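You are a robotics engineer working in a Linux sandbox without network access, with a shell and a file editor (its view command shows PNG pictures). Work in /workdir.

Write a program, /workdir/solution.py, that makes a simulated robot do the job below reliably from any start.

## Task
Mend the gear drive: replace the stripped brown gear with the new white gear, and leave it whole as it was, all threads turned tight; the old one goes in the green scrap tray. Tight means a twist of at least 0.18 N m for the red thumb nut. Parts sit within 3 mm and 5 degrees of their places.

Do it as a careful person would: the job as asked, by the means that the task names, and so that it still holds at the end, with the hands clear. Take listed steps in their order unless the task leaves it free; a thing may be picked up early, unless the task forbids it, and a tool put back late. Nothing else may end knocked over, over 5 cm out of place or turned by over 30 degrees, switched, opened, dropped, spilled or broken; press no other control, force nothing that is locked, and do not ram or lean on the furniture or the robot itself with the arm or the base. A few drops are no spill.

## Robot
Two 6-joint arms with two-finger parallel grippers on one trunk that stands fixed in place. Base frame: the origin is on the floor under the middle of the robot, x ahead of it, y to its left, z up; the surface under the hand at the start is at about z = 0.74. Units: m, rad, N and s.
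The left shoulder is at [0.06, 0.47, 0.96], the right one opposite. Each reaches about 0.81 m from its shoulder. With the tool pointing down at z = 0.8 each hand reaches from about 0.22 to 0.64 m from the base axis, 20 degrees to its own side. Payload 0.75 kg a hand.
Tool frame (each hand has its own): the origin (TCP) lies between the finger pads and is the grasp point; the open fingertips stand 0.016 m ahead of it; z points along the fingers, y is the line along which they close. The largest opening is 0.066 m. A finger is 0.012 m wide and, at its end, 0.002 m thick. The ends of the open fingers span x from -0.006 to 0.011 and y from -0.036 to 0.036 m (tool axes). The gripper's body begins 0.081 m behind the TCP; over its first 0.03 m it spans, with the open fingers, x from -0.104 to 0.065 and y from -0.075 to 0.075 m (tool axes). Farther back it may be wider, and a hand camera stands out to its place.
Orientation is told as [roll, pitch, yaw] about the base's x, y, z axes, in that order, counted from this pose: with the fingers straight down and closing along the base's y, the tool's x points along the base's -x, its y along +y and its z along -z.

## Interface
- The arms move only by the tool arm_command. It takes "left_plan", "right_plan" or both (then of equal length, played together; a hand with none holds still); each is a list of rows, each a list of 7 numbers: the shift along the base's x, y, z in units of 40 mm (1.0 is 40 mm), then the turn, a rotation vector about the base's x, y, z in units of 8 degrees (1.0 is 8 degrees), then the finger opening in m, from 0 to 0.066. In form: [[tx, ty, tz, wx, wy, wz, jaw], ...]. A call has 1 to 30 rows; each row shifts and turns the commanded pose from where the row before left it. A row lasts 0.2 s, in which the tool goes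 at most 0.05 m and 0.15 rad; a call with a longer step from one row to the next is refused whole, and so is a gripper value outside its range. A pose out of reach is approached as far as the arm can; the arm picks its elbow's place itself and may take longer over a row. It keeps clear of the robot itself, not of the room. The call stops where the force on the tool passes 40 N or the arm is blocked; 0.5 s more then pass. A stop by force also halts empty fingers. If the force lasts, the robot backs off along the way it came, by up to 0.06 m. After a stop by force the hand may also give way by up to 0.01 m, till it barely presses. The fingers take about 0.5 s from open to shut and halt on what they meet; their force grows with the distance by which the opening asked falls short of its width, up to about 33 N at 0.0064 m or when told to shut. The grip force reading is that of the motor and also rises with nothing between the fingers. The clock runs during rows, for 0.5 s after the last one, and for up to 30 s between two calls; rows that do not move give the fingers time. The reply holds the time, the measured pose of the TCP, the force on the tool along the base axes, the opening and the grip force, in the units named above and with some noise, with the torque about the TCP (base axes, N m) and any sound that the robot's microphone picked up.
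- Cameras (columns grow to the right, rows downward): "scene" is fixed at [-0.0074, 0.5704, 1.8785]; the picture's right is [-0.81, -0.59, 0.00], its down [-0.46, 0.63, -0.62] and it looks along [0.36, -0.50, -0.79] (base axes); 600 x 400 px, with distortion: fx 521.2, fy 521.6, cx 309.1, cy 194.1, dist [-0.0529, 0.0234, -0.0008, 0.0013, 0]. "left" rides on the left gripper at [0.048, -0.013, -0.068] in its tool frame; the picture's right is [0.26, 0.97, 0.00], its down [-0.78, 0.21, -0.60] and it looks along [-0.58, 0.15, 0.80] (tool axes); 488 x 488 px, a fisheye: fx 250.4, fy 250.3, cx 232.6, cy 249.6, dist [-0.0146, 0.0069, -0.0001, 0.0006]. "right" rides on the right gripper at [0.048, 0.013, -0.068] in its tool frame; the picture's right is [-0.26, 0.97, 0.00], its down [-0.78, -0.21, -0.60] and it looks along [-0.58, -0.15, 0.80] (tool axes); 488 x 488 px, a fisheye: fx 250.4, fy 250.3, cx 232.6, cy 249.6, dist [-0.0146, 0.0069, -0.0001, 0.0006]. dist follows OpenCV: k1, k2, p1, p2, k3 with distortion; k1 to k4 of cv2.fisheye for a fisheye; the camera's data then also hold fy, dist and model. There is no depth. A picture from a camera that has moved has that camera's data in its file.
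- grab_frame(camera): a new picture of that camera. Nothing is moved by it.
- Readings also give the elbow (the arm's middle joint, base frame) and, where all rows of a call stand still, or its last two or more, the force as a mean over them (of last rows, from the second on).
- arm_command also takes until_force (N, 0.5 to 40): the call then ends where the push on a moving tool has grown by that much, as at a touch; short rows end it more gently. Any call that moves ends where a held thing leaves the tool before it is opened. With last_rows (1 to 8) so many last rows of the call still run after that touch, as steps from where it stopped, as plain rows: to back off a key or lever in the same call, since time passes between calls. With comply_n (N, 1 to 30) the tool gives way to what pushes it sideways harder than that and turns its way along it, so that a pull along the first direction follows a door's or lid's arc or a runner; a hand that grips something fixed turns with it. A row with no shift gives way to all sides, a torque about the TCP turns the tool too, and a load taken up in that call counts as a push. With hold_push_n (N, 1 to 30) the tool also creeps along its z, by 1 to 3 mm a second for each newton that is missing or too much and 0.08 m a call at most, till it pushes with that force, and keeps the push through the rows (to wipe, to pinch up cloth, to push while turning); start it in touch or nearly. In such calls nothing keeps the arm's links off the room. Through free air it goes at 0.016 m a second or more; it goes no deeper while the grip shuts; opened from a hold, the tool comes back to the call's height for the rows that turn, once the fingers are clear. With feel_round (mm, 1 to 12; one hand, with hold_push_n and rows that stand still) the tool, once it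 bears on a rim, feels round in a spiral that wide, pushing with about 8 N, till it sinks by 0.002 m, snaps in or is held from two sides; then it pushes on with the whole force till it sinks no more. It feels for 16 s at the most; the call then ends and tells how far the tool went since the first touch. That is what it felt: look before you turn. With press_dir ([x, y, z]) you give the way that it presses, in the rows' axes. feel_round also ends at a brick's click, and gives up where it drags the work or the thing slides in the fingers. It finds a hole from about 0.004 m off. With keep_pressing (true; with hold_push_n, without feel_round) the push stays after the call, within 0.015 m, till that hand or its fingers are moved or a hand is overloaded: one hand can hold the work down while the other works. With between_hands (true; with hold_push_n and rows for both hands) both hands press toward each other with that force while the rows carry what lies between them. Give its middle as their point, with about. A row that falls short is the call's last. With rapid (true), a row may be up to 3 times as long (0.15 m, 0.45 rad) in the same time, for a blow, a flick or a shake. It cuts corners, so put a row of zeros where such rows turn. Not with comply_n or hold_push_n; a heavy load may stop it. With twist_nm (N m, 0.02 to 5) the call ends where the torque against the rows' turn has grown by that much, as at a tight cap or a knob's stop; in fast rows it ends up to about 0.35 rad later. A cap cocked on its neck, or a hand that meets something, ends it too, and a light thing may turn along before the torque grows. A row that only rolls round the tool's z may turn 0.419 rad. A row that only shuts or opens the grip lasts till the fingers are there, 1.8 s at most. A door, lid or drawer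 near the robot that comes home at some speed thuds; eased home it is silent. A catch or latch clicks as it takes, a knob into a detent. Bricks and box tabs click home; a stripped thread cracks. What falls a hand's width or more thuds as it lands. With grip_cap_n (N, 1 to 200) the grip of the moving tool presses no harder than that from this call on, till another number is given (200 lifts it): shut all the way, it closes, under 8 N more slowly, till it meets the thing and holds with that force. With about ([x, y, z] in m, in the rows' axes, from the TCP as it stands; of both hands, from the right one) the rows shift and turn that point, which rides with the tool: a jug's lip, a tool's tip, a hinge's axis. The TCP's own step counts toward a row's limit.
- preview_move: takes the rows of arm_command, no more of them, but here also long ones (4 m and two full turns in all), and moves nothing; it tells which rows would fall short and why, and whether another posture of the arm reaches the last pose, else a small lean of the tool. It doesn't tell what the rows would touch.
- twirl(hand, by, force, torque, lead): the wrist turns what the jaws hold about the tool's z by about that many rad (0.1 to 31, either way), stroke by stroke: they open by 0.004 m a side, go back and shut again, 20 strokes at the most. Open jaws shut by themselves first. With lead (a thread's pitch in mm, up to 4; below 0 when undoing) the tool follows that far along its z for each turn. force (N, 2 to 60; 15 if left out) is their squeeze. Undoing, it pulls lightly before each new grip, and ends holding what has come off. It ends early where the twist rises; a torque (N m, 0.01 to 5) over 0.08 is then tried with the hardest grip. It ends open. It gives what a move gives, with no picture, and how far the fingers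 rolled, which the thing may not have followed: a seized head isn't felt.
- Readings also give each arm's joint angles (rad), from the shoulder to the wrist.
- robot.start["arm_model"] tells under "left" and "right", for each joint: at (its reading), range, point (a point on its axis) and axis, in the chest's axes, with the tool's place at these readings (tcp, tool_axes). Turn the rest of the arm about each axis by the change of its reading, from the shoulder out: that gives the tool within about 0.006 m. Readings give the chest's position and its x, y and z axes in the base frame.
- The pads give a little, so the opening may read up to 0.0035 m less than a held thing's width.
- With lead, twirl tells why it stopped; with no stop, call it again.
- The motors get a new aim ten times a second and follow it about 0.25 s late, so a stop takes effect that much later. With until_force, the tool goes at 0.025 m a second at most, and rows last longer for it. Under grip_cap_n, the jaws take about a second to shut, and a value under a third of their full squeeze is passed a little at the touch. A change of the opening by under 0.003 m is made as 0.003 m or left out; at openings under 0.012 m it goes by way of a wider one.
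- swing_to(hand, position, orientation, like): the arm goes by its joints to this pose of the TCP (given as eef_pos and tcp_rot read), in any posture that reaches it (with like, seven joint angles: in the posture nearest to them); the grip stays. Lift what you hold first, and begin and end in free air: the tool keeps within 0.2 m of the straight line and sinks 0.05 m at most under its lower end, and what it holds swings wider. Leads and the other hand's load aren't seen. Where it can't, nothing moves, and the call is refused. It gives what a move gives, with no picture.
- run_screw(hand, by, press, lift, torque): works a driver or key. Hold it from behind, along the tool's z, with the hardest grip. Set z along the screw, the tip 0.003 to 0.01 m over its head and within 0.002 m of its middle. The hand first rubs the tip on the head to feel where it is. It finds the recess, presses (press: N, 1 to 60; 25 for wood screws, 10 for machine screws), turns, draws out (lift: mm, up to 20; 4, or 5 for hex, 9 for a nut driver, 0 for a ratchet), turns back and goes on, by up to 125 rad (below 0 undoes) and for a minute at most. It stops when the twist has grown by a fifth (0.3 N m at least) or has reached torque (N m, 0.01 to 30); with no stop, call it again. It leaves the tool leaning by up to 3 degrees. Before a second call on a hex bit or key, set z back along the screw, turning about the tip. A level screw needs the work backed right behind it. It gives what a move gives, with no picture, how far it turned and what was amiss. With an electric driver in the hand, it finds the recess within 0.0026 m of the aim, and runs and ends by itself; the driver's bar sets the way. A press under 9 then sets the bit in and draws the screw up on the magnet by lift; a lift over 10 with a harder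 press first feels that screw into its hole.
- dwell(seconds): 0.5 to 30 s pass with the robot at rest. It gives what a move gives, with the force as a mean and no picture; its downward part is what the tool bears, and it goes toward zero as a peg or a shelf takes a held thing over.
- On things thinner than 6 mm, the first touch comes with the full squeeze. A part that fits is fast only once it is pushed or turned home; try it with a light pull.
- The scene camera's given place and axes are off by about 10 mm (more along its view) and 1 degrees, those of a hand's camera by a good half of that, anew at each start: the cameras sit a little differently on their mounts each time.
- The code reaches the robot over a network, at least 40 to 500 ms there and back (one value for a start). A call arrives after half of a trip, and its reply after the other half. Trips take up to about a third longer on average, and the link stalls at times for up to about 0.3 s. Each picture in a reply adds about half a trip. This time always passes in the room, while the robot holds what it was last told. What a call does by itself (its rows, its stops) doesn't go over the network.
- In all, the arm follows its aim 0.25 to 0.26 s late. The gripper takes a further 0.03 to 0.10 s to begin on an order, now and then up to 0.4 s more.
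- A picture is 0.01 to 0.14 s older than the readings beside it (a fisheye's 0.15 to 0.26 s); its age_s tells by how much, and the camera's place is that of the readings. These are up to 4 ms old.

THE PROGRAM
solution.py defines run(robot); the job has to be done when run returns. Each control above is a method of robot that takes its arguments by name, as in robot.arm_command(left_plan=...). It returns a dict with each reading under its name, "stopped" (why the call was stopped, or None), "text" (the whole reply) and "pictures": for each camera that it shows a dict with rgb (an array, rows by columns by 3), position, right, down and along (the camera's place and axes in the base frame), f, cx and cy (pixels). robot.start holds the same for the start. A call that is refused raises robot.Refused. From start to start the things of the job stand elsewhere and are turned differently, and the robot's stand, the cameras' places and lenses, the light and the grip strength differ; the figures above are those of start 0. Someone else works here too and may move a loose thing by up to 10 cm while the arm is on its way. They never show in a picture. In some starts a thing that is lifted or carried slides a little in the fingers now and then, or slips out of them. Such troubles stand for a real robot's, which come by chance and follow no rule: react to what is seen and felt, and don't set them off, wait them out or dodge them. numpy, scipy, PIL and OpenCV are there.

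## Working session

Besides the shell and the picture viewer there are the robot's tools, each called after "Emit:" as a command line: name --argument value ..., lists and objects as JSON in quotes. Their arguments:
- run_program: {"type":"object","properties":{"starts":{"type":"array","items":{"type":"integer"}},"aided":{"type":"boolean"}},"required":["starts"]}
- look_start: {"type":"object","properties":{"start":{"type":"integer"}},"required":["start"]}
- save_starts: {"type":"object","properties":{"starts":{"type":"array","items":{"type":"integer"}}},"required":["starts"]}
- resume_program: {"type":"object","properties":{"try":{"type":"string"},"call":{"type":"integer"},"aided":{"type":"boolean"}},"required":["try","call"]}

Start 0 reads:
time_s: 0.0
left_eef_pos: [0.3682, 0.1981, 1.014]
left_tcp_rot: [0.016, 0.017, -0.002]
left_force: [0.0, -0.6, -0.5]
left_moment: [0.01, -0.03, -0.02]
left_grip_width: 0.0661
left_finger_force: 0.0
left_joint angles: [0.723, 0.195, 0.0, 1.471, 0.0, 1.497, 0.721]
left_elbow: [0.148, 0.393, 1.243]
right_eef_pos: [0.315, -0.1602, 1.0292]
right_tcp_rot: [-0.017, 0.014, 0.004]
right_force: [-0.4, 0.4, -0.4]
right_moment: [0.05, 0.06, -0.01]
right_grip_width: 0.0661
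right_finger_force: 0.0
right_joint angles: [0.881, 0.159, 0.0, 1.471, 0.0, 1.534, 0.878]
right_elbow: [0.128, -0.388, 1.2469]
chest position: [0.0002, -0.0001, 0.9598]
chest axes: [[1.0, 0.0, 0.0], [0.0, 1.0, 0.0], [0.0, 0.0, 1.0]]
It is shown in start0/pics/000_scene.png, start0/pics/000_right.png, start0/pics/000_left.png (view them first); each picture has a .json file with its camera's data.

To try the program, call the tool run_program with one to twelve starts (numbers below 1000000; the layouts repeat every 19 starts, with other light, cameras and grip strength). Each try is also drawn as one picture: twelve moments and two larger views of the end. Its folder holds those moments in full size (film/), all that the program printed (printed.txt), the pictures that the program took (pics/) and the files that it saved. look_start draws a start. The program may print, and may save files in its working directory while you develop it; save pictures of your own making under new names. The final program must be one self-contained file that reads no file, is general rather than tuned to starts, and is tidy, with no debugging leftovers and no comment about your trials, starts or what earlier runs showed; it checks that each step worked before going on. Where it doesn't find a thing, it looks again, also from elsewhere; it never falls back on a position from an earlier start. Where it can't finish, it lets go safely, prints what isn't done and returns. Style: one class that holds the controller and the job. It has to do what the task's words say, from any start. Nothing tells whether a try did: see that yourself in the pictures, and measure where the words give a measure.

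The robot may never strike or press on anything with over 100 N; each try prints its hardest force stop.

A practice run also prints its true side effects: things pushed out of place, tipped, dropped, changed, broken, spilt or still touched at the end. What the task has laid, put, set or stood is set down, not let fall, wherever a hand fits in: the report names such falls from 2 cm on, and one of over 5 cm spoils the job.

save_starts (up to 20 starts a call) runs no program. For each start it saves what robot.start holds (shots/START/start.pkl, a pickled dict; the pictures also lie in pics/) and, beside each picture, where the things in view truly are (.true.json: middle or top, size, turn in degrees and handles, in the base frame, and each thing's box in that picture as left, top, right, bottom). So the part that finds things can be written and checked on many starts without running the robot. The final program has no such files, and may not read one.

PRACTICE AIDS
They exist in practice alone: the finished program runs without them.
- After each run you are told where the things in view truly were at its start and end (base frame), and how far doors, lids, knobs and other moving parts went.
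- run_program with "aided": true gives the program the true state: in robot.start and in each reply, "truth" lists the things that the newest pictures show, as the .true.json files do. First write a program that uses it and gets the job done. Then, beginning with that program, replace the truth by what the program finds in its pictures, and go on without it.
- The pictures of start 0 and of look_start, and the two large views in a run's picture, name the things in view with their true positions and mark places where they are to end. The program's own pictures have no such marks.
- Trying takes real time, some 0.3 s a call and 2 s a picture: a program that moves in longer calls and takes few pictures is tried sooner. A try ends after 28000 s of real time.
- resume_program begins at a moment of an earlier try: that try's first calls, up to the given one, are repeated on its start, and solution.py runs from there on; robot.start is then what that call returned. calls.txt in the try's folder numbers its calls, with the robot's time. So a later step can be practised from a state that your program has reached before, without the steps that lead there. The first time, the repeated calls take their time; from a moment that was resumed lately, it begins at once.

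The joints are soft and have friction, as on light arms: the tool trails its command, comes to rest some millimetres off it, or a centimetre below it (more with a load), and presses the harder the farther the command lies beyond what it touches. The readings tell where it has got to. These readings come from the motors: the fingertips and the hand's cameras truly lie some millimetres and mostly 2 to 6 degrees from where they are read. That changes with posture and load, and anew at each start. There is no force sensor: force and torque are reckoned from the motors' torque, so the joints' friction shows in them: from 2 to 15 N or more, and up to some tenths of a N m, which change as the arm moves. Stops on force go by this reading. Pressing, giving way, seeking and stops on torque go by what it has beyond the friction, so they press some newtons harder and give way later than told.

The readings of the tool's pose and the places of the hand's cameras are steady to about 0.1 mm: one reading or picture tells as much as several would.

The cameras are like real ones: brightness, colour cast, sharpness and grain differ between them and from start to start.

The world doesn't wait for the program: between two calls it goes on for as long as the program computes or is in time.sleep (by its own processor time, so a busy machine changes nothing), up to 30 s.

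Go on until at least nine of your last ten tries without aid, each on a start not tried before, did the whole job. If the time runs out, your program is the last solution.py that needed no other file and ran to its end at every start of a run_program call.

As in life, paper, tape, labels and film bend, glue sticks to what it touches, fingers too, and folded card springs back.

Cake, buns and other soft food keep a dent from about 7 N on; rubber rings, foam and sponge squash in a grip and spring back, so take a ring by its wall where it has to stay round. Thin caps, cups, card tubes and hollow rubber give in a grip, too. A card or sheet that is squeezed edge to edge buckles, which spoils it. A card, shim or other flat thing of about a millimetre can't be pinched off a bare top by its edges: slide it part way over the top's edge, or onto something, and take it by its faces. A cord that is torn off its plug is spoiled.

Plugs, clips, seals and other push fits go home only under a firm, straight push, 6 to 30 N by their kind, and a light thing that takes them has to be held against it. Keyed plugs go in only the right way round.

```bash
cd /workdir; ls -laR . | head -50; cat start0/pics/*.json; nproc; free -g; python3 -V; python3 -c "import cv2, scipy, numpy; print(cv2.__version__, scipy.__version__, numpy.__version__)"
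```

```text
.:
total 16
drwxr-xr-x  4 agent agent 4096 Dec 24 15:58 .
drwxr-xr-x 22 root  root  4096 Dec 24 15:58 ..
drwxr-xr-x  2 agent agent 4096 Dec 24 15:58 pics
drwxr-xr-x  3 agent agent 4096 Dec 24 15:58 start0

./pics:
total 8
drwxr-xr-x 2 agent agent 4096 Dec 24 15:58 .
drwxr-xr-x 4 agent agent 4096 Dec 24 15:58 ..

./start0:
total 12
drwxr-xr-x 3 agent agent 4096 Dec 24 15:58 .
drwxr-xr-x 4 agent agent 4096 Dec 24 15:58 ..
drwxr-xr-x 2 agent agent 4096 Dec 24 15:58 pics

./start0/pics:
total 1048
drwxr-xr-x 2 agent agent   4096 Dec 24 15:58 .
drwxr-xr-x 3 agent agent   4096 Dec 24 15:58 ..
-rw-r--r-- 1 agent agent    274 Jan  1  1970 000_left.json
-rw-r--r-- 1 agent agent 355096 Jan  1  1970 000_left.png
-rw-r--r-- 1 agent agent    276 Jan  1  1970 000_right.json
-rw-r--r-- 1 agent agent 346698 Jan  1  1970 000_right.png
-rw-r--r-- 1 agent agent    278 Jan  1  1970 000_scene.json
-rw-r--r-- 1 agent agent 345638 Jan  1  1970 000_scene.png
{"position": [0.3221, 0.1835, 1.0832], "right": [-0.2552, 0.9667, 0.0189], "down": [0.7858, 0.196, 0.5865], "along": [0.5633, 0.1646, -0.8097], "f": 250.4, "cx": 232.6, "cy": 249.6, "fy": 250.3, "dist": [-0.0146, 0.0069, -0.0001, 0.0006], "model": "fisheye", "age_s": 0.231}{"position": [0.2684, -0.147, 1.0983], "right": [0.2516, 0.9676, -0.0199], "down": [0.785, -0.1921, 0.5891], "along": [0.5662, -0.1639, -0.8079], "f": 250.4, "cx": 232.6, "cy": 249.6, "fy": 250.3, "dist": [-0.0146, 0.0069, -0.0001, 0.0006], "model": "fisheye", "age_s": 0.188}{"position": [-0.0074, 0.5704, 1.8785], "right": [-0.8076, -0.5898, 0.0], "down": [-0.4637, 0.6349, -0.6179], "along": [0.3644, -0.499, -0.7863], "f": 521.2, "cx": 309.1, "cy": 194.1, "fy": 521.6, "dist": [-0.0529, 0.0234, -0.0008, 0.0013, 0], "model": "radial", "age_s": 0.086}2
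               total        used        free      shared  buff/cache   available
Mem:               3           0           3           0           0           3
Swap:              0           0           0
Python 3.13.15
4.12.0 1.16.1 2.3.5
```

View /workdir/start0/pics/000_scene.png

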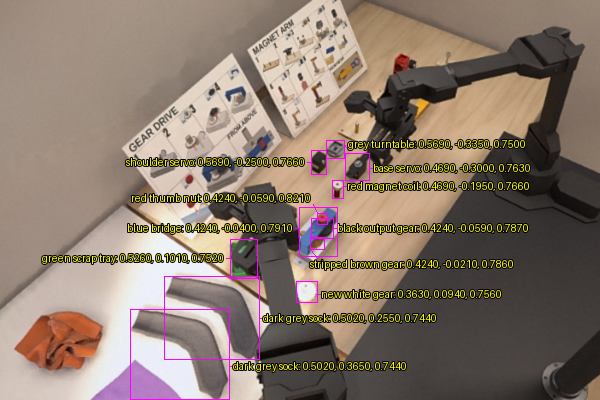

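View /workdir/start0/pics/000_right.png

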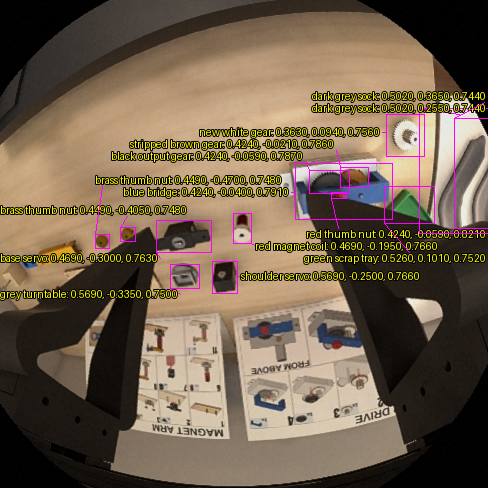

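View /workdir/start0/pics/000_left.png

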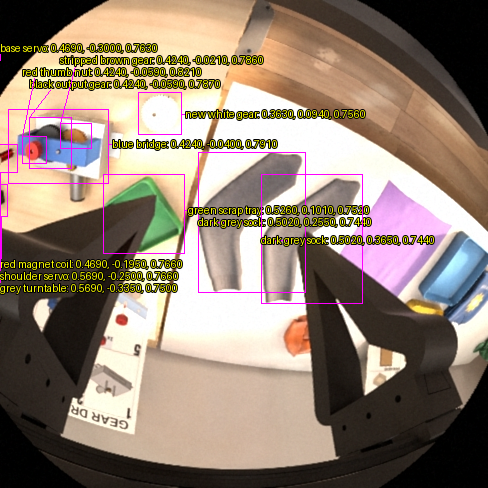

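Emit:
save_starts --starts '[0,1,2,3,4,5,6,7,8,9,10,11,12,13,14,15,16,17,18]'

```text
shots/0: start.pkl, pics/000_scene.true.json, pics/000_right.true.json, pics/000_left.true.json
shots/1: start.pkl, pics/000_scene.true.json, pics/000_right.true.json, pics/000_left.true.json
shots/2: start.pkl, pics/000_scene.true.json, pics/000_right.true.json, pics/000_left.true.json
shots/3: start.pkl, pics/000_scene.true.json, pics/000_right.true.json, pics/000_left.true.json
shots/4: start.pkl, pics/000_scene.true.json, pics/000_right.true.json, pics/000_left.true.json
shots/5: start.pkl, pics/000_scene.true.json, pics/000_right.true.json, pics/000_left.true.json
shots/6: start.pkl, pics/000_scene.true.json, pics/000_right.true.json, pics/000_left.true.json
shots/7: start.pkl, pics/000_scene.true.json, pics/000_right.true.json, pics/000_left.true.json
shots/8: start.pkl, pics/000_scene.true.json, pics/000_right.true.json, pics/000_left.true.json
shots/9: start.pkl, pics/000_scene.true.json, pics/000_right.true.json, pics/000_left.true.json
shots/10: start.pkl, pics/000_scene.true.json, pics/000_right.true.json, pics/000_left.true.json
shots/11: start.pkl, pics/000_scene.true.json, pics/000_right.true.json, pics/000_left.true.json
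shots/12: start.pkl, pics/000_scene.true.json, pics/000_right.true.json, pics/000_left.true.json
shots/13: start.pkl, pics/000_scene.true.json, pics/000_right.true.json, pics/000_left.true.json
shots/14: start.pkl, pics/000_scene.true.json, pics/000_right.true.json, pics/000_left.true.json
shots/15: start.pkl, pics/000_scene.true.json, pics/000_right.true.json, pics/000_left.true.json
shots/16: start.pkl, pics/000_scene.true.json, pics/000_right.true.json, pics/000_left.true.json
shots/17: start.pkl, pics/000_scene.true.json, pics/000_right.true.json, pics/000_left.true.json
shots/18: start.pkl, pics/000_scene.true.json, pics/000_right.true.json, pics/000_left.true.json
```

```bash
cd /workdir; ls shots/0 shots/0/pics; cat shots/0/pics/000_scene.true.json; echo; python3 -c "
import pickle
s=pickle.load(open('shots/0/start.pkl','rb'))
for k,v in s.items():
    if k=='pictures':
        for c,p in v.items():
            print(c,{a:(b if a!='rgb' else b.shape) for a,b in p.items()})
    else: print(k,repr(v))
"
```

```text
shots/0:
pics
start.pkl

shots/0/pics:
000_left.json
000_left.png
000_left.true.json
000_right.json
000_right.png
000_right.true.json
000_scene.json
000_scene.png
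000_scene.true.json
{"time_s": 0.0, "things": [{"name": "new white gear", "centre": [0.363, 0.094, 0.756], "size": [0.049, 0.049, 0.033], "yaw": 178.0, "tilt": 0, "foot_top_z": [0.74, 0.773], "box": [296, 281, 317, 302]}, {"name": "black output gear", "centre": [0.424, -0.059, 0.787], "size": [0.054, 0.054, 0.035], "yaw": -90.0, "tilt": 0, "foot_top_z": [0.77, 0.805], "box": [311, 218, 333, 238]}, {"name": "blue bridge", "centre": [0.424, -0.04, 0.791], "size": [0.128, 0.03, 0.043], "yaw": -90.0, "tilt": 0, "foot_top_z": [0.77, 0.813], "box": [299, 207, 337, 256]}, {"name": "red thumb nut", "centre": [0.424, -0.059, 0.821], "size": [0.026, 0.026, 0.016], "yaw": -90.0, "tilt": 0, "foot_top_z": [0.813, 0.829], "box": [317, 213, 327, 224]}, {"name": "stripped brown gear", "centre": [0.424, -0.021, 0.786], "size": [0.049, 0.049, 0.033], "yaw": -90.0, "tilt": 0, "foot_top_z": [0.77, 0.803], "box": [310, 237, 324, 249]}, {"name": "red magnet coil", "centre": [0.469, -0.195, 0.766], "size": [0.027, 0.027, 0.053], "yaw": 90.0, "tilt": 0, "foot_top_z": [0.74, 0.793], "box": [332, 180, 343, 198]}, {"name": "dark grey sock", "centre": [0.502, 0.255, 0.744], "corners": [[0.365, 0.303, 0.745], [0.373, 0.257, 0.745], [0.654, 0.254, 0.746], [0.63, 0.306, 0.747]], "top_z": 0.752, "own_corners": [[0.363, 0.3, 0.745], [0.491, 0.19, 0.745], [0.654, 0.254, 0.746], [0.63, 0.306, 0.747]], "lies_open": 1.0, "neck": [0.474, 0.262, 0.741], "box": [164, 276, 259, 359]}, {"name": "green scrap tray", "centre": [0.526, 0.101, 0.752], "size": [0.095, 0.105, 0.024], "yaw": 134.0, "tilt": 0, "foot_top_z": [0.74, 0.764], "box": [230, 239, 257, 278]}, {"name": "base servo", "centre": [0.469, -0.3, 0.763], "size": [0.104, 0.032, 0.047], "yaw": -90.0, "tilt": 0, "foot_top_z": [0.74, 0.787], "box": [345, 153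, 369, 180]}, {"name": "dark grey sock", "centre": [0.502, 0.365, 0.744], "corners": [[0.365, 0.413, 0.745], [0.373, 0.367, 0.745], [0.654, 0.364, 0.746], [0.63, 0.416, 0.747]], "top_z": 0.752, "own_corners": [[0.363, 0.41, 0.745], [0.491, 0.3, 0.745], [0.654, 0.364, 0.746], [0.63, 0.416, 0.747]], "lies_open": 1.0, "neck": [0.474, 0.372, 0.741], "box": [130, 309, 229, 399]}, {"name": "shoulder servo", "centre": [0.569, -0.25, 0.766], "size": [0.036, 0.037, 0.052], "yaw": -90.0, "tilt": 0, "foot_top_z": [0.74, 0.792], "box": [311, 150, 326, 174]}, {"name": "brass thumb nut", "centre": [0.449, -0.405, 0.748], "size": [0.026, 0.026, 0.016], "yaw": 90.0, "tilt": 0, "foot_top_z": [0.74, 0.756]}, {"name": "grey turntable", "centre": [0.569, -0.335, 0.75], "size": [0.055, 0.055, 0.021], "yaw": -90.0, "tilt": 0, "foot_top_z": [0.74, 0.761], "box": [326, 140, 344, 158]}, {"name": "brass thumb nut", "centre": [0.449, -0.47, 0.748], "size": [0.026, 0.026, 0.016], "yaw": 90.0, "tilt": 0, "foot_top_z": [0.74, 0.756]}]}
stopped None
text 'time_s: 0.0\nleft_eef_pos: [0.3682, 0.1981, 1.014]\nleft_tcp_rot: [0.016, 0.017, -0.002]\nleft_force: [0.0, -0.6, -0.5]\nleft_moment: [0.01, -0.03, -0.02]\nleft_grip_width: 0.0661\nleft_finger_force: 0.0\nleft_joint angles: [0.723, 0.195, 0.0, 1.471, 0.0, 1.497, 0.721]\nleft_elbow: [0.148, 0.393, 1.243]\nright_eef_pos: [0.315, -0.1602, 1.0292]\nright_tcp_rot: [-0.017, 0.014, 0.004]\nright_force: [-0.4, 0.4, -0.4]\nright_moment: [0.05, 0.06, -0.01]\nright_grip_width: 0.0661\nright_finger_force: 0.0\nright_joint angles: [0.881, 0.159, 0.0, 1.471, 0.0, 1.534, 0.878]\nright_elbow: [0.128, -0.388, 1.2469]\nchest position: [0.0002, -0.0001, 0.9598]\nchest axes: [[1.0, 0.0, 0.0], [0.0, 1.0, 0.0], [0.0, 0.0, 1.0]]'
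time_s 0.0
left_eef_pos [0.3682, 0.1981, 1.014]
left_tcp_rot [0.016, 0.017, -0.002]
left_force [0.0, -0.6, -0.5]
left_moment [0.01, -0.03, -0.02]
left_grip_width 0.0661
left_finger_force 0.0
left_joint angles [0.723, 0.195, 0.0, 1.471, 0.0, 1.497, 0.721]
left_elbow [0.148, 0.393, 1.243]
right_eef_pos [0.315, -0.1602, 1.0292]
right_tcp_rot [-0.017, 0.014, 0.004]
right_force [-0.4, 0.4, -0.4]
right_moment [0.05, 0.06, -0.01]
right_grip_width 0.0661
right_finger_force 0.0
right_joint angles [0.881, 0.159, 0.0, 1.471, 0.0, 1.534, 0.878]
right_elbow [0.128, -0.388, 1.2469]
chest position [0.0002, -0.0001, 0.9598]
chest axes [[1.0, 0.0, 0.0], [0.0, 1.0, 0.0], [0.0, 0.0, 1.0]]
scene {'position': array([-0.0074,  0.5704,  1.8785]), 'right': array([-0.8076, -0.5898,  0.    ]), 'down': array([-0.4637,  0.6349, -0.6179]), 'along': array([ 0.3644, -0.499 , -0.7863]), 'f': 521.2, 'cx': 309.1, 'cy': 194.1, 'fy': 521.6, 'dist': array([-0.0529,  0.0234, -0.0008,  0.0013,  0.    ]), 'model': 'radial', 'age_s': 0.086, 'rgb': (400, 600, 3)}
right {'position': array([ 0.2684, -0.147 ,  1.0983]), 'right': array([ 0.2516,  0.9676, -0.0199]), 'down': array([ 0.785 , -0.1921,  0.5891]), 'along': array([ 0.5662, -0.1639, -0.8079]), 'f': 250.4, 'cx': 232.6, 'cy': 249.6, 'fy': 250.3, 'dist': array([-0.0146,  0.0069, -0.0001,  0.0006]), 'model': 'fisheye', 'age_s': 0.188, 'rgb': (488, 488, 3)}
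left {'position': array([0.3221, 0.1835, 1.0832]), 'right': array([-0.2552,  0.9667,  0.0189]), 'down': array([0.7858, 0.196 , 0.5865]), 'along': array([ 0.5633,  0.1646, -0.8097]), 'f': 250.4, 'cx': 232.6, 'cy': 249.6, 'fy': 250.3, 'dist': array([-0.0146,  0.0069, -0.0001,  0.0006]), 'model': 'fisheye', 'age_s': 0.231, 'rgb': (488, 488, 3)}
arm_model {'left': {'at': [0.72257, 0.196, 0.0, 1.47096, 0.00035, 1.49767, 0.7203], 'range': [[-3.05433, 3.05433], [-1.81514, 1.22173], [0.0, 0.0], [0.03491, 3.10669], [-3.05433, 3.05433], [-1.8326, 2.19911], [-3.05433, 3.05433]], 'point': [[0.06, 0.47, -0.048], [0.06, 0.47, 0.0], [0.06, 0.47, 0.0], [0.1477, 0.3927, 0.2827], [0.297, 0.2611, 0.2634], [0.3716, 0.1953, 0.2538], [0.3698, 0.1968, 0.1491]], 'axis': [[0.0, 0.0, -1.0], [0.6613, 0.7501, 0.0], [0.0, 0.0, 0.0], [0.6613, 0.7501, 0.0], [-0.7467, 0.6582, 0.0961], [0.6613, 0.7501, -0.0003], [0.0176, -0.0151, 0.9997]], 'slides': [False, False, False, False, False, False, False], 'tcp': [0.3682, 0.1983, 0.0541], 'tool_axes': [[-0.9999, 0.0013, 0.0168], [0.0016, 0.9999, 0.0151], [-0.0168, 0.0151, -0.9997]]}, 'right': {'at': [0.88191, 0.15882, 0.0, 1.47149, 0.00052, 1.53362, 0.87738], 'range': [[-3.05433, 3.05433], [-1.81514, 1.22173], [0.0, 0.0], [0.03491, 3.10669], [-3.05433, 3.05433], [-1.8326, 2.19911], [-3.05433, 3.05433]], 'point': [[0.06, -0.47, -0.0481], [0.06, -0.47, 0.0], [0.06, -0.47, 0.0], [0.1275, -0.388, 0.2868], [0.2545, -0.2339, 0.2749], [0.3179, -0.1568, 0.269], [0.3164, -0.1586, 0.1643]], 'axis': [[0.0, 0.0, 1.0], [-0.7719, 0.6357, 0.0], [0.0, 0.0, 0.0], [-0.7719, 0.6357, 0.0], [0.6346, 0.7706, -0.0595], [-0.7719, 0.6357, 0.0005], [-0.0146, -0.0169, -0.9998]], 'slides': [False, False, False, False, False, False, False], 'tcp': [0.3151, -0.1602, 0.0693], 'tool_axes': [[-0.9999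, -0.0035, 0.0139], [-0.0038, 0.9999, -0.0169], [-0.0138, -0.0169, -0.9998]]}}
```

```bash
cd /workdir; python3 -c "
import json,glob
for s in range(19):
    print('--',s)
    th={}
    for c in ['scene','left','right']:
        for t in json.load(open(f'shots/{s}/pics/000_{c}.true.json'))['things']:
            th[(t['name'],tuple(t['centre']))]=t
    for t in th.values():
        if any(k in t['name'] for k in ['gear','bridge','red thumb','scrap']):
            print('  ',t['name'],t['centre'],t.get('size'),t.get('yaw'),t.get('foot_top_z'))
    print('   other:',[(t['name'],t['centre'][:2]) for t in th.values() if not any(k in t['name'] for k in ['gear','bridge','red thumb','scrap'])])
"
mkdir -p v; python3 -c "
import cv2,numpy as np
ims=[cv2.imread(f'shots/{s}/pics/000_scene.png') for s in range(19)]
ims.append(np.zeros_like(ims[0]))
for k in range(0,18,6):
    cv2.imwrite(f'v/scenes{k}.png',np.vstack([np.hstack(ims[k:k+3]),np.hstack(ims[k+3:k+6])]))
im=cv2.imread('shots/0/pics/000_right.png')
cv2.imwrite('v/a.png',cv2.resize(im[100:460,200:460][::-1,::-1],None,fx=3.5,fy=3.5,interpolation=cv2.INTER_CUBIC))
"
```

```text
-- 0
   new white gear [0.363, 0.094, 0.756] [0.049, 0.049, 0.033] 178.0 [0.74, 0.773]
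   black output gear [0.424, -0.059, 0.787] [0.054, 0.054, 0.035] -90.0 [0.77, 0.805]
   blue bridge [0.424, -0.04, 0.791] [0.128, 0.03, 0.043] -90.0 [0.77, 0.813]
   red thumb nut [0.424, -0.059, 0.821] [0.026, 0.026, 0.016] -90.0 [0.813, 0.829]
   stripped brown gear [0.424, -0.021, 0.786] [0.049, 0.049, 0.033] -90.0 [0.77, 0.803]
   green scrap tray [0.526, 0.101, 0.752] [0.095, 0.105, 0.024] 134.0 [0.74, 0.764]
   other: [('red magnet coil', [0.469, -0.195]), ('dark grey sock', [0.502, 0.255]), ('base servo', [0.469, -0.3]), ('dark grey sock', [0.502, 0.365]), ('shoulder servo', [0.569, -0.25]), ('brass thumb nut', [0.449, -0.405]), ('grey turntable', [0.569, -0.335]), ('brass thumb nut', [0.449, -0.47])]
-- 1Traceback (most recent call last):
  File "<string>", line 8, in <module>
    th[(t['name'],tuple(t['centre']))]=t
                        ~^^^^^^^^^^
KeyError: 'centre'
```

View /workdir/v/scenes0.png

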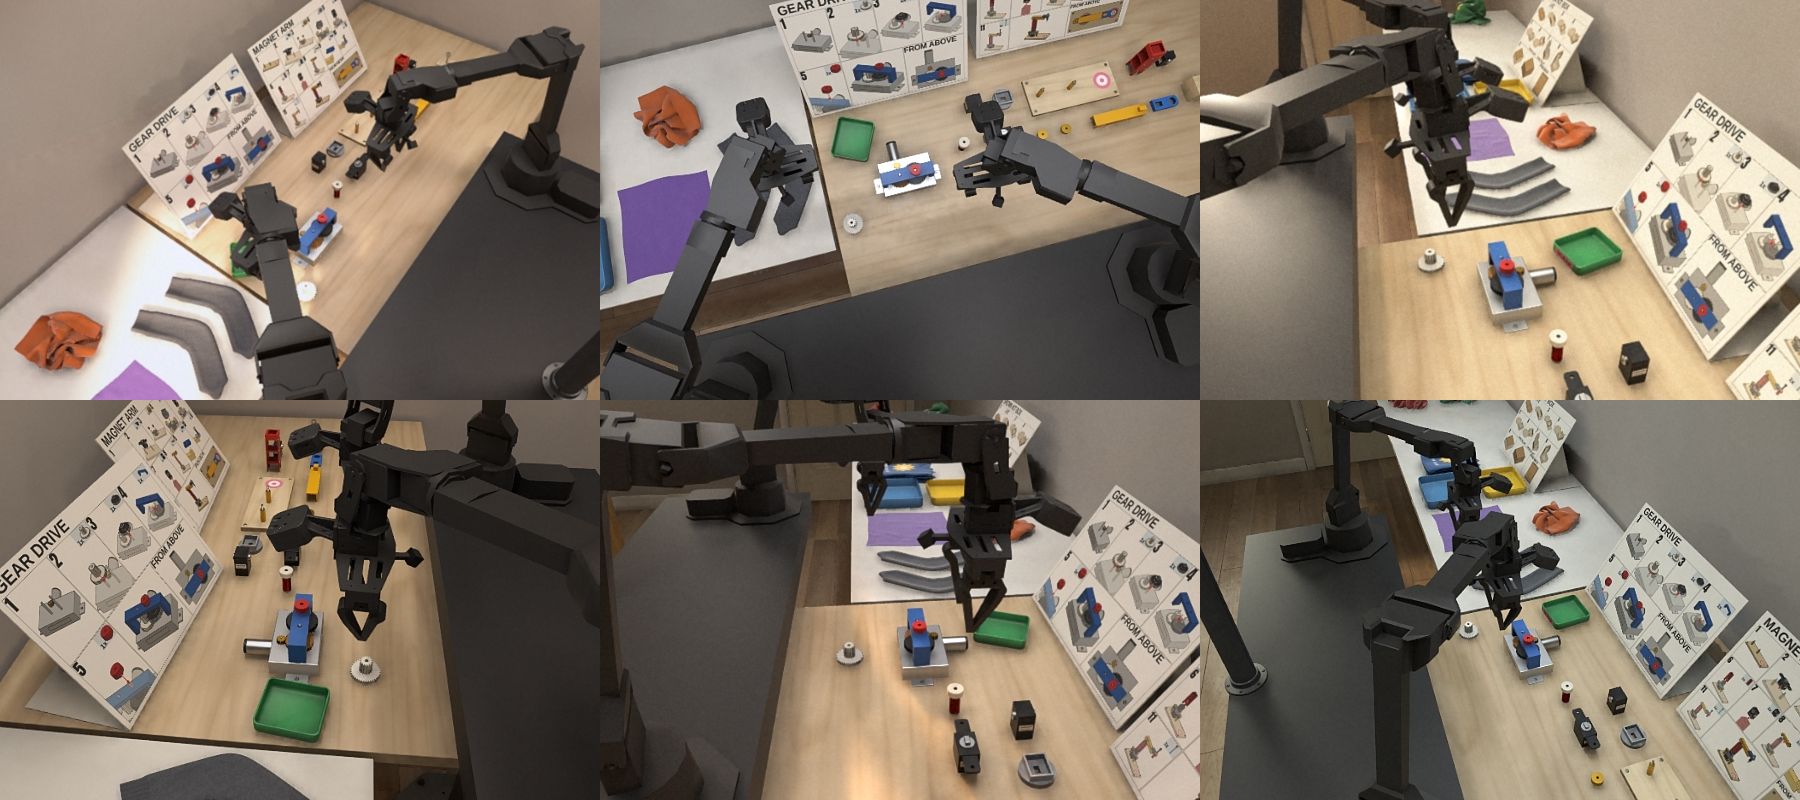

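View /workdir/v/a.png

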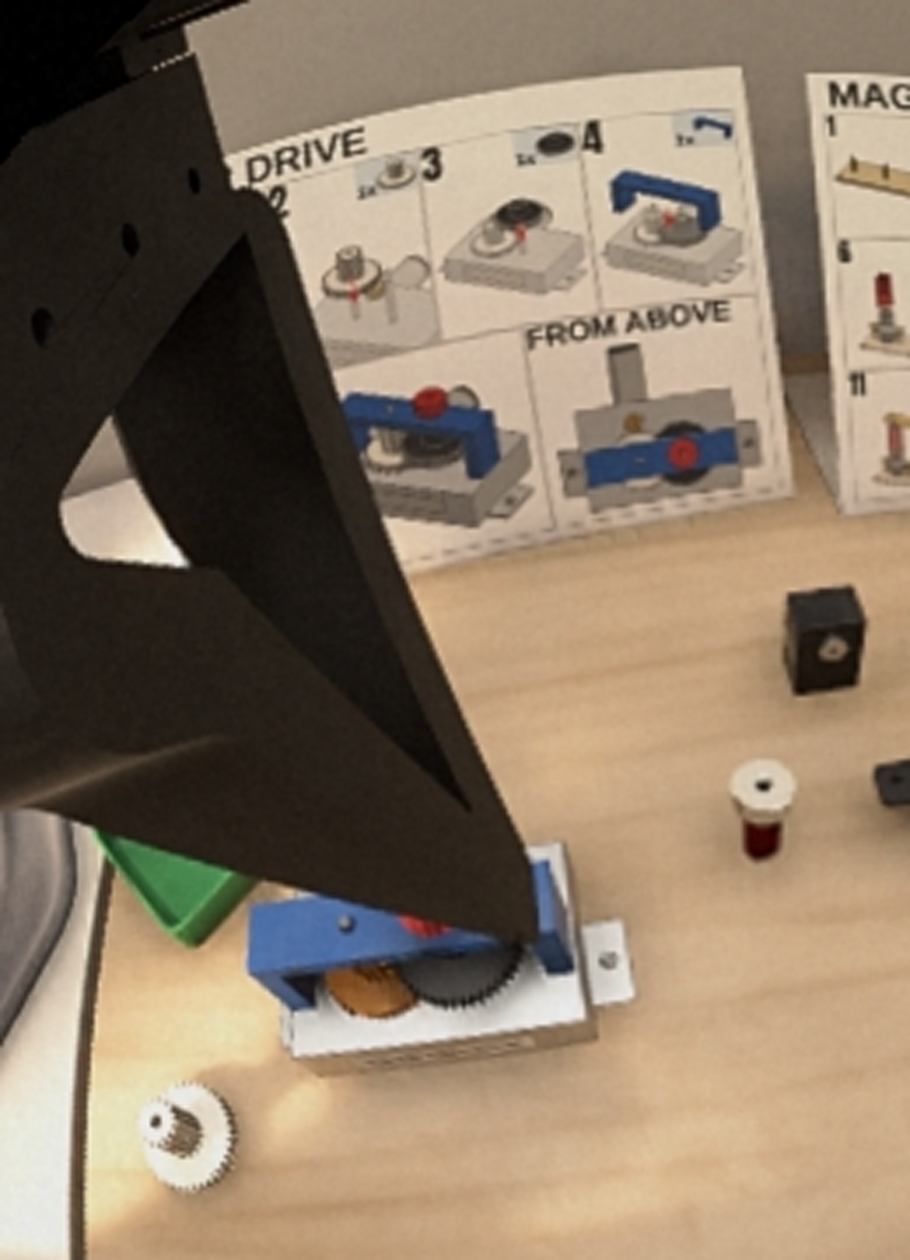

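```bash
cd /workdir; python3 -c "
import json,glob,pickle
for s in range(19):
    st=pickle.load(open(f'shots/{s}/start.pkl','rb'))
    print('--',s, st['left_eef_pos'],st['right_eef_pos'],st['chest position'],st['pictures']['scene']['position'], st['pictures']['scene']['f'])
    th={}
    for c in ['scene','left','right']:
        for t in json.load(open(f'shots/{s}/pics/000_{c}.true.json'))['things']:
            if 'centre' not in t:
                if s==1: print(t)
                continue
            th[(t['name'],tuple(t['centre']))]=t
    print('  ',' | '.join(f\"{t['name'].split()[-2]} {t['centre'][0]:.3f} {t['centre'][1]:.3f} {t['foot_top_z'][0]:.3f} {t.get('yaw'):.0f}\" for t in sorted(th.values(),key=lambda t:t['name']) if any(k in t['name'] for k in ['gear','bridge','red thumb','scrap','coil'])))
"
python3 -c "
import cv2,numpy as np
a=cv2.imread('shots/3/pics/000_scene.png')[40:360,0:400]
cv2.imwrite('v/a.png',cv2.resize(a,None,fx=4,fy=4,interpolation=cv2.INTER_CUBIC))
"
```

```text
-- 0 [0.3682, 0.1981, 1.014] [0.315, -0.1602, 1.0292] [0.0002, -0.0001, 0.9598] [-0.0074  0.5704  1.8785] 521.2
   output 0.424 -0.059 0.770 -90 | blue 0.424 -0.040 0.770 -90 | scrap 0.526 0.101 0.740 134 | white 0.363 0.094 0.740 178 | magnet 0.469 -0.195 0.740 90 | thumb 0.424 -0.059 0.813 -90 | brown 0.424 -0.021 0.770 -90
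-- 1 [0.4193, 0.2479, 1.0171] [0.33, -0.1235, 0.9847] [-0.0001, -0.0, 0.9598] [0.2294 0.0618 1.7313] 400.7
{'name': 'scrap tray', 'top': [0.556, 0.12, 0.744], 'size': [0.089, 0.099], 'yaw': -115.0}
{'name': 'scrap tray', 'top': [0.556, 0.12, 0.744], 'size': [0.089, 0.099], 'yaw': -115.0}
{'name': 'scrap tray', 'top': [0.556, 0.12, 0.744], 'size': [0.089, 0.099], 'yaw': -115.0}
   output 0.424 -0.009 0.770 -90 | blue 0.424 0.010 0.770 -90 | drive 0.738 0.000 0.740 -90 | scrap 0.556 0.120 0.740 -115 | white 0.347 0.169 0.740 -142 | magnet 0.469 -0.145 0.740 90 | thumb 0.424 -0.009 0.813 -90 | brown 0.424 0.029 0.770 -90
-- 2 [0.3378, 0.1045, 0.9843] [0.3224, -0.1445, 1.0219] [0.0002, -0.0001, 0.9603] [ 0.2673 -0.7167  1.3973] 521.2
   output 0.424 -0.059 0.770 -90 | blue 0.424 -0.040 0.770 -90 | scrap 0.606 0.029 0.740 -77 | white 0.309 0.074 0.740 18 | magnet 0.469 -0.195 0.740 90 | thumb 0.424 -0.059 0.813 -90 | brown 0.424 -0.021 0.770 -90
-- 3 [0.3302, 0.1269, 0.9847] [0.3329, -0.1163, 0.9842] [-0.0001, -0.0, 0.96] [0.3503 0.605  1.4318] 521.2
   output 0.424 -0.059 0.770 -90 | blue 0.424 -0.040 0.770 -90 | drive 0.737 -0.057 0.740 -98 | scrap 0.423 0.106 0.740 82 | white 0.308 0.011 0.740 -119 | magnet 0.469 -0.195 0.740 90 | thumb 0.424 -0.059 0.813 -90 | brown 0.424 -0.021 0.770 -90
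-- 4 [0.3495, 0.0502, 1.0076] [0.4537, -0.3632, 1.0279] [0.0, 0.0002, 0.9599] [ 0.3294 -0.8823  1.3708] 521.2
   output 0.424 -0.109 0.770 -90 | blue 0.424 -0.090 0.770 -90 | scrap 0.603 -0.028 0.740 -112 | white 0.293 -0.083 0.740 -46 | magnet 0.469 -0.245 0.740 90 | thumb 0.424 -0.109 0.813 -90 | brown 0.424 -0.071 0.770 -90
-- 5 [0.3269, 0.1354, 1.0198] [0.3244, -0.1391, 1.009] [0.0001, 0.0, 0.9599] [ 0.1086 -0.8759  1.703 ] 521.2
   output 0.424 -0.059 0.770 -90 | blue 0.424 -0.040 0.770 -90 | scrap 0.582 0.076 0.740 -85 | white 0.314 0.089 0.740 -30 | magnet 0.469 -0.195 0.740 90 | thumb 0.424 -0.059 0.813 -90 | brown 0.424 -0.021 0.770 -90
-- 6 [0.3361, 0.1097, 0.9845] [0.3124, -0.1659, 1.0879] [0.0001, -0.0002, 0.9599] [ 0.1756 -0.7172  1.381 ] 521.2
   output 0.424 -0.109 0.770 -90 | blue 0.424 -0.090 0.770 -90 | scrap 0.561 0.002 0.740 -75 | white 0.369 0.038 0.740 -35 | magnet 0.469 -0.245 0.740 90 | thumb 0.424 -0.109 0.813 -90 | brown 0.424 -0.071 0.770 -90
-- 7 [0.3289, 0.1301, 1.0125] [0.3232, -0.1425, 1.0524] [0.0, 0.0, 0.9598] [ 0.2018 -0.6554  1.4314] 521.2
   output 0.424 -0.059 0.770 -90 | blue 0.424 -0.040 0.770 -90 | scrap 0.593 0.038 0.740 -96 | white 0.321 -0.001 0.740 151 | magnet 0.469 -0.195 0.740 90 | thumb 0.424 -0.059 0.813 -90 | brown 0.424 -0.021 0.770 -90
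-- 8 [0.3771, 0.1792, 0.9844] [0.3442, -0.0772, 1.0277] [-0.0, 0.0001, 0.9599] [ 0.2897 -0.5974  1.4465] 521.2
   output 0.424 -0.009 0.770 -90 | blue 0.424 0.010 0.770 -90 | drive 0.741 -0.001 0.740 -88 | scrap 0.536 0.122 0.740 -90 | white 0.334 0.119 0.740 -82 | magnet 0.469 -0.145 0.740 90 | thumb 0.424 -0.009 0.813 -90 | brown 0.424 0.029 0.770 -90
-- 9 [0.3254, 0.138, 1.0259] [0.3624, -0.2071, 1.0502] [0.0, -0.0002, 0.9599] [-0.1779 -0.5909  1.8044] 521.2
   output 0.424 -0.059 0.770 -90 | blue 0.424 -0.040 0.770 -90 | scrap 0.558 0.062 0.740 23 | white 0.312 -0.040 0.740 -20 | magnet 0.469 -0.195 0.740 90 | thumb 0.424 -0.059 0.813 -90 | brown 0.424 -0.021 0.770 -90
-- 10 [0.4027, 0.249, 1.0354] [0.334, -0.1128, 1.0401] [0.0002, 0.0, 0.9599] [0.2553 0.096  1.7424] 389.5
   output 0.424 -0.009 0.770 -90 | blue 0.424 0.010 0.770 -90 | scrap 0.554 0.112 0.740 -105 | white 0.337 0.142 0.740 -120 | magnet 0.469 -0.145 0.740 90 | thumb 0.424 -0.009 0.813 -90 | brown 0.424 0.029 0.770 -90
-- 11 [0.3349, 0.1124, 0.9847] [0.3224, -0.1447, 1.061] [-0.0, 0.0, 0.96] [ 0.2884 -0.6191  1.52  ] 521.2
   output 0.424 -0.059 0.770 -90 | blue 0.424 -0.040 0.770 -90 | scrap 0.554 0.086 0.740 80 | white 0.329 -0.011 0.740 -36 | magnet 0.469 -0.195 0.740 90 | thumb 0.424 -0.059 0.813 -90 | brown 0.424 -0.021 0.770 -90
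-- 12 [0.3019, 0.1857, 1.1026] [0.3419, -0.0826, 0.9834] [0.0001, -0.0001, 0.96] [0.1519 0.7188 1.3289] 521.2
   output 0.424 0.041 0.770 -90 | blue 0.424 0.060 0.770 -90 | scrap 0.576 0.141 0.740 -94 | white 0.338 0.193 0.740 -167 | magnet 0.469 -0.095 0.740 90 | thumb 0.424 0.041 0.813 -90 | brown 0.424 0.079 0.770 -90
-- 13 [0.301, 0.1868, 1.1034] [0.3348, -0.1101, 0.9842] [-0.0003, -0.0001, 0.9601] [0.2394 1.0304 1.4849] 521.2
   output 0.424 -0.009 0.770 -90 | blue 0.424 0.010 0.770 -90 | scrap 0.561 0.121 0.740 -74 | white 0.326 0.122 0.740 101 | magnet 0.469 -0.145 0.740 90 | thumb 0.424 -0.009 0.813 -90 | brown 0.424 0.029 0.770 -90
-- 14 [0.3394, 0.0962, 0.9836] [0.3187, -0.1529, 1.0279] [-0.0001, -0.0001, 0.9601] [ 0.2374 -0.7233  1.3804] 521.2
   output 0.424 -0.109 0.770 -90 | blue 0.424 -0.090 0.770 -90 | scrap 0.559 0.029 0.740 -70 | white 0.374 0.044 0.740 47 | magnet 0.469 -0.245 0.740 90 | thumb 0.424 -0.109 0.813 -90 | brown 0.424 -0.071 0.770 -90
-- 15 [0.3304, 0.1249, 0.9847] [0.3326, -0.1178, 1.0333] [0.0001, -0.0002, 0.9601] [ 0.2747 -0.5377  1.6031] 511.0
   output 0.424 -0.059 0.770 -90 | blue 0.424 -0.040 0.770 -90 | scrap 0.603 0.043 0.740 -118 | white 0.296 0.025 0.740 -65 | magnet 0.469 -0.195 0.740 90 | thumb 0.424 -0.059 0.813 -90 | brown 0.424 -0.021 0.770 -90
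-- 16 [0.3249, 0.1403, 1.0351] [0.3288, -0.1283, 0.9845] [0.0001, -0.0001, 0.9601] [-0.1861  0.4702  1.8368] 521.2
   output 0.424 -0.009 0.770 -90 | blue 0.424 0.010 0.770 -90 | drive 0.723 -0.007 0.740 -86 | scrap 0.519 0.137 0.740 -82 | white 0.335 0.077 0.740 -71 | magnet 0.469 -0.145 0.740 90 | thumb 0.424 -0.009 0.813 -90 | brown 0.424 0.029 0.770 -90
-- 17 [0.3804, 0.1729, 0.9846] [0.2604, -0.1258, 1.0839] [0.0, 0.0001, 0.9602] [ 0.3221 -0.5682  1.5434] 521.2
   output 0.424 -0.059 0.770 -90 | blue 0.424 -0.040 0.770 -90 | scrap 0.605 0.029 0.740 -71 | white 0.365 0.104 0.740 -153 | magnet 0.469 -0.195 0.740 90 | thumb 0.424 -0.059 0.813 -90 | brown 0.424 -0.021 0.770 -90
-- 18 [0.4274, 0.3249, 1.0299] [0.2851, -0.0447, 1.0456] [-0.0002, -0.0001, 0.9601] [-0.1108  0.6437  1.9033] 521.2
   output 0.424 0.041 0.770 -90 | blue 0.424 0.060 0.770 -90 | scrap 0.601 0.132 0.740 -97 | white 0.299 0.132 0.740 145 | magnet 0.469 -0.095 0.740 90 | thumb 0.424 0.041 0.813 -90 | brown 0.424 0.079 0.770 -90
```

View /workdir/v/a.png

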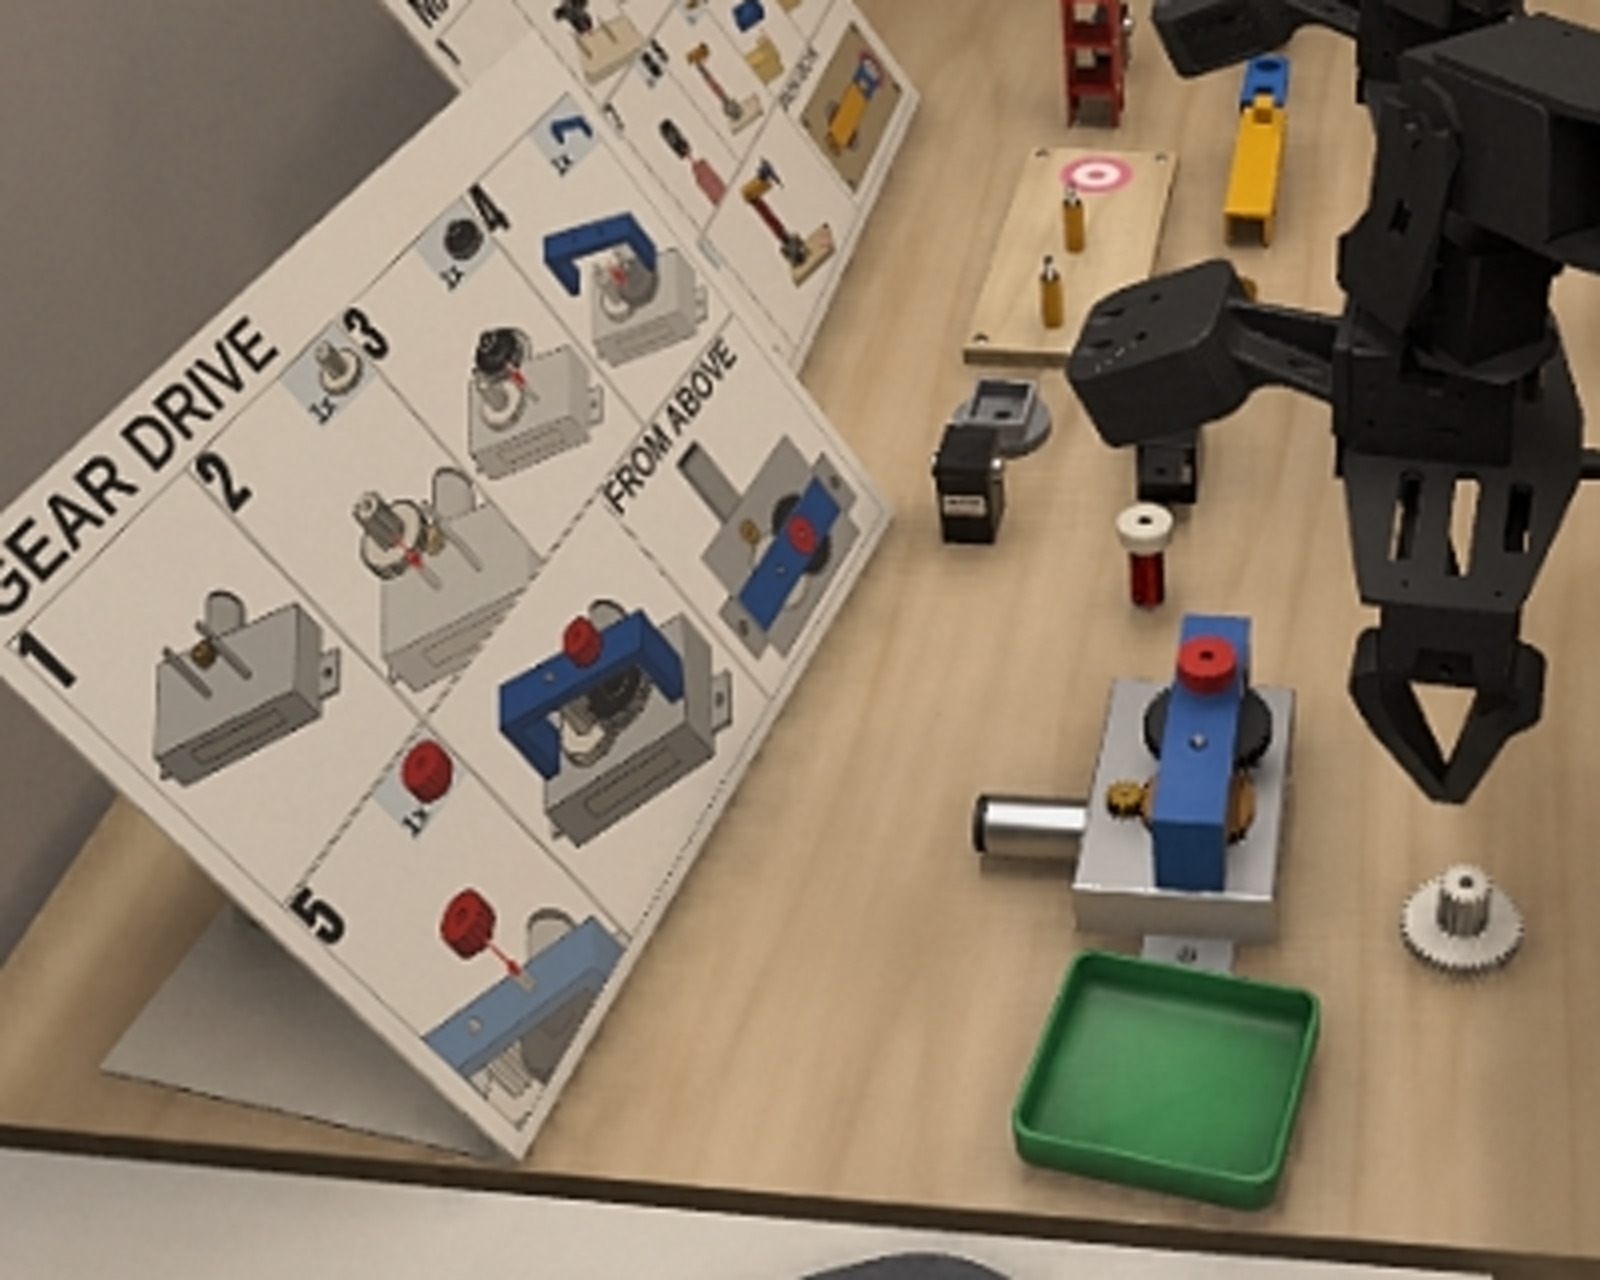

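```bash
cd /workdir; cat > lib0.py <<'EOF'
import numpy as np, pickle, os, sys
from scipy.spatial.transform import Rotation as Rot
R0 = np.diag([-1., 1., -1.])
class H:
    def __init__(s, robot):
        s.r = robot; s.last = robot.start; s.n = 0; s.log=[]
        s.jaw = {h: robot.start[h+'_grip_width'] for h in ('left','right')}
        s.jaw = {h: min(v,0.066) for h,v in s.jaw.items()}
    def pose(s, h):
        return np.array(s.last[h+'_eef_pos']), Rot.from_euler('xyz', s.last[h+'_tcp_rot']).as_matrix() @ R0
    def show(s, h, tag=''):
        l = s.last
        print(tag, 't', l['time_s'], h, l[h+'_eef_pos'], l[h+'_tcp_rot'], 'F', l[h+'_force'], 'M', l[h+'_moment'], 'g', l[h+'_grip_width'], l[h+'_finger_force'], l['stopped'])
    def rel(s, h, d=(0,0,0), w=(0,0,0), jaw=None, n=None, step=0.03, still=0, **kw):
        d = np.array(d, float); w = np.array(w, float)
        if jaw is not None: s.jaw[h] = jaw
        if n is None: n = max(1, int(np.ceil(max(np.linalg.norm(d)/step, np.linalg.norm(w)/0.12))))
        row = list(d/n/0.04) + list(np.degrees(w)/8/n) + [s.jaw[h]]
        rows = [[float(x) for x in row]]*n + [[0,0,0,0,0,0,s.jaw[h]]]*still
        s.last = s.r.arm_command(**{h+'_plan': rows}, **kw)
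        return s.last
    def go(s, h, p, rpy=(0,0,0), **kw):
        p0, Ra = s.pose(h)
        Rb = Rot.from_euler('xyz', rpy).as_matrix() @ R0
        return s.rel(h, np.array(p)-p0, Rot.from_matrix(Rb@Ra.T).as_rotvec(), **kw)
    def pic(s, cam, tag):
        r = s.r.grab_frame(camera=cam)
        s.log.append((tag, cam, r, {k:v for k,v in s.last.items() if k!='pictures'}))
        return r
    def save(s):
        pickle.dump(s.log, open('log.pkl','wb'))
EOF
cat > exp1.py <<'EOF'
def run(robot):
    print(os.getcwd(), os.listdir('.'), [a for a in dir(robot) if not a.startswith('_')])
    h = H(robot)
    print(robot.start.keys())
    print(robot.start.get('truth'))
    r = h.go('right', (0.40,-0.04,0.92)); print(r['text']); print(r.keys(), r['pictures'].keys())
    h.show('right')
    for i in range(3):
        h.rel('right'); h.show('right','still')
    r = h.pic('right','a'); print(r.keys(), r['text'])
    for d in [(0.001,0,0)]*4+[(-0.001,0,0)]*4+[(0,0.001,0)]*4+[(0,-0.001,0)]*4+[(0,0,0.001)]*4+[(0,0,-0.001)]*4:
        h.rel('right', d); h.show('right',str(d))
    for i,(p,rpy) in enumerate([((0.424,-0.059,0.87),(0,0,0)),((0.424,-0.059,0.86),(0,0,0.8)),((0.424,-0.059,0.86),(0,0,1.57)),((0.424,-0.04,0.86),(0,0,0)),((0.424,-0.04,0.86),(0,0,-0.8)),((0.424,-0.02,0.86),(0,0,-1.57)),((0.363,0.094,0.86),(0,0,0)),((0.363,0.094,0.80),(0,0,0))]):
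        if i==0: h.go('left',(0.35,0.3,1.0))
        h.go('right',p,rpy); h.go('right',p,rpy,still=2); h.show('right',str(p)); h.pic('right','v%d'%i)
    h.save()
EOF
cat lib0.py exp1.py > solution.py
```

```text
(no output)
```

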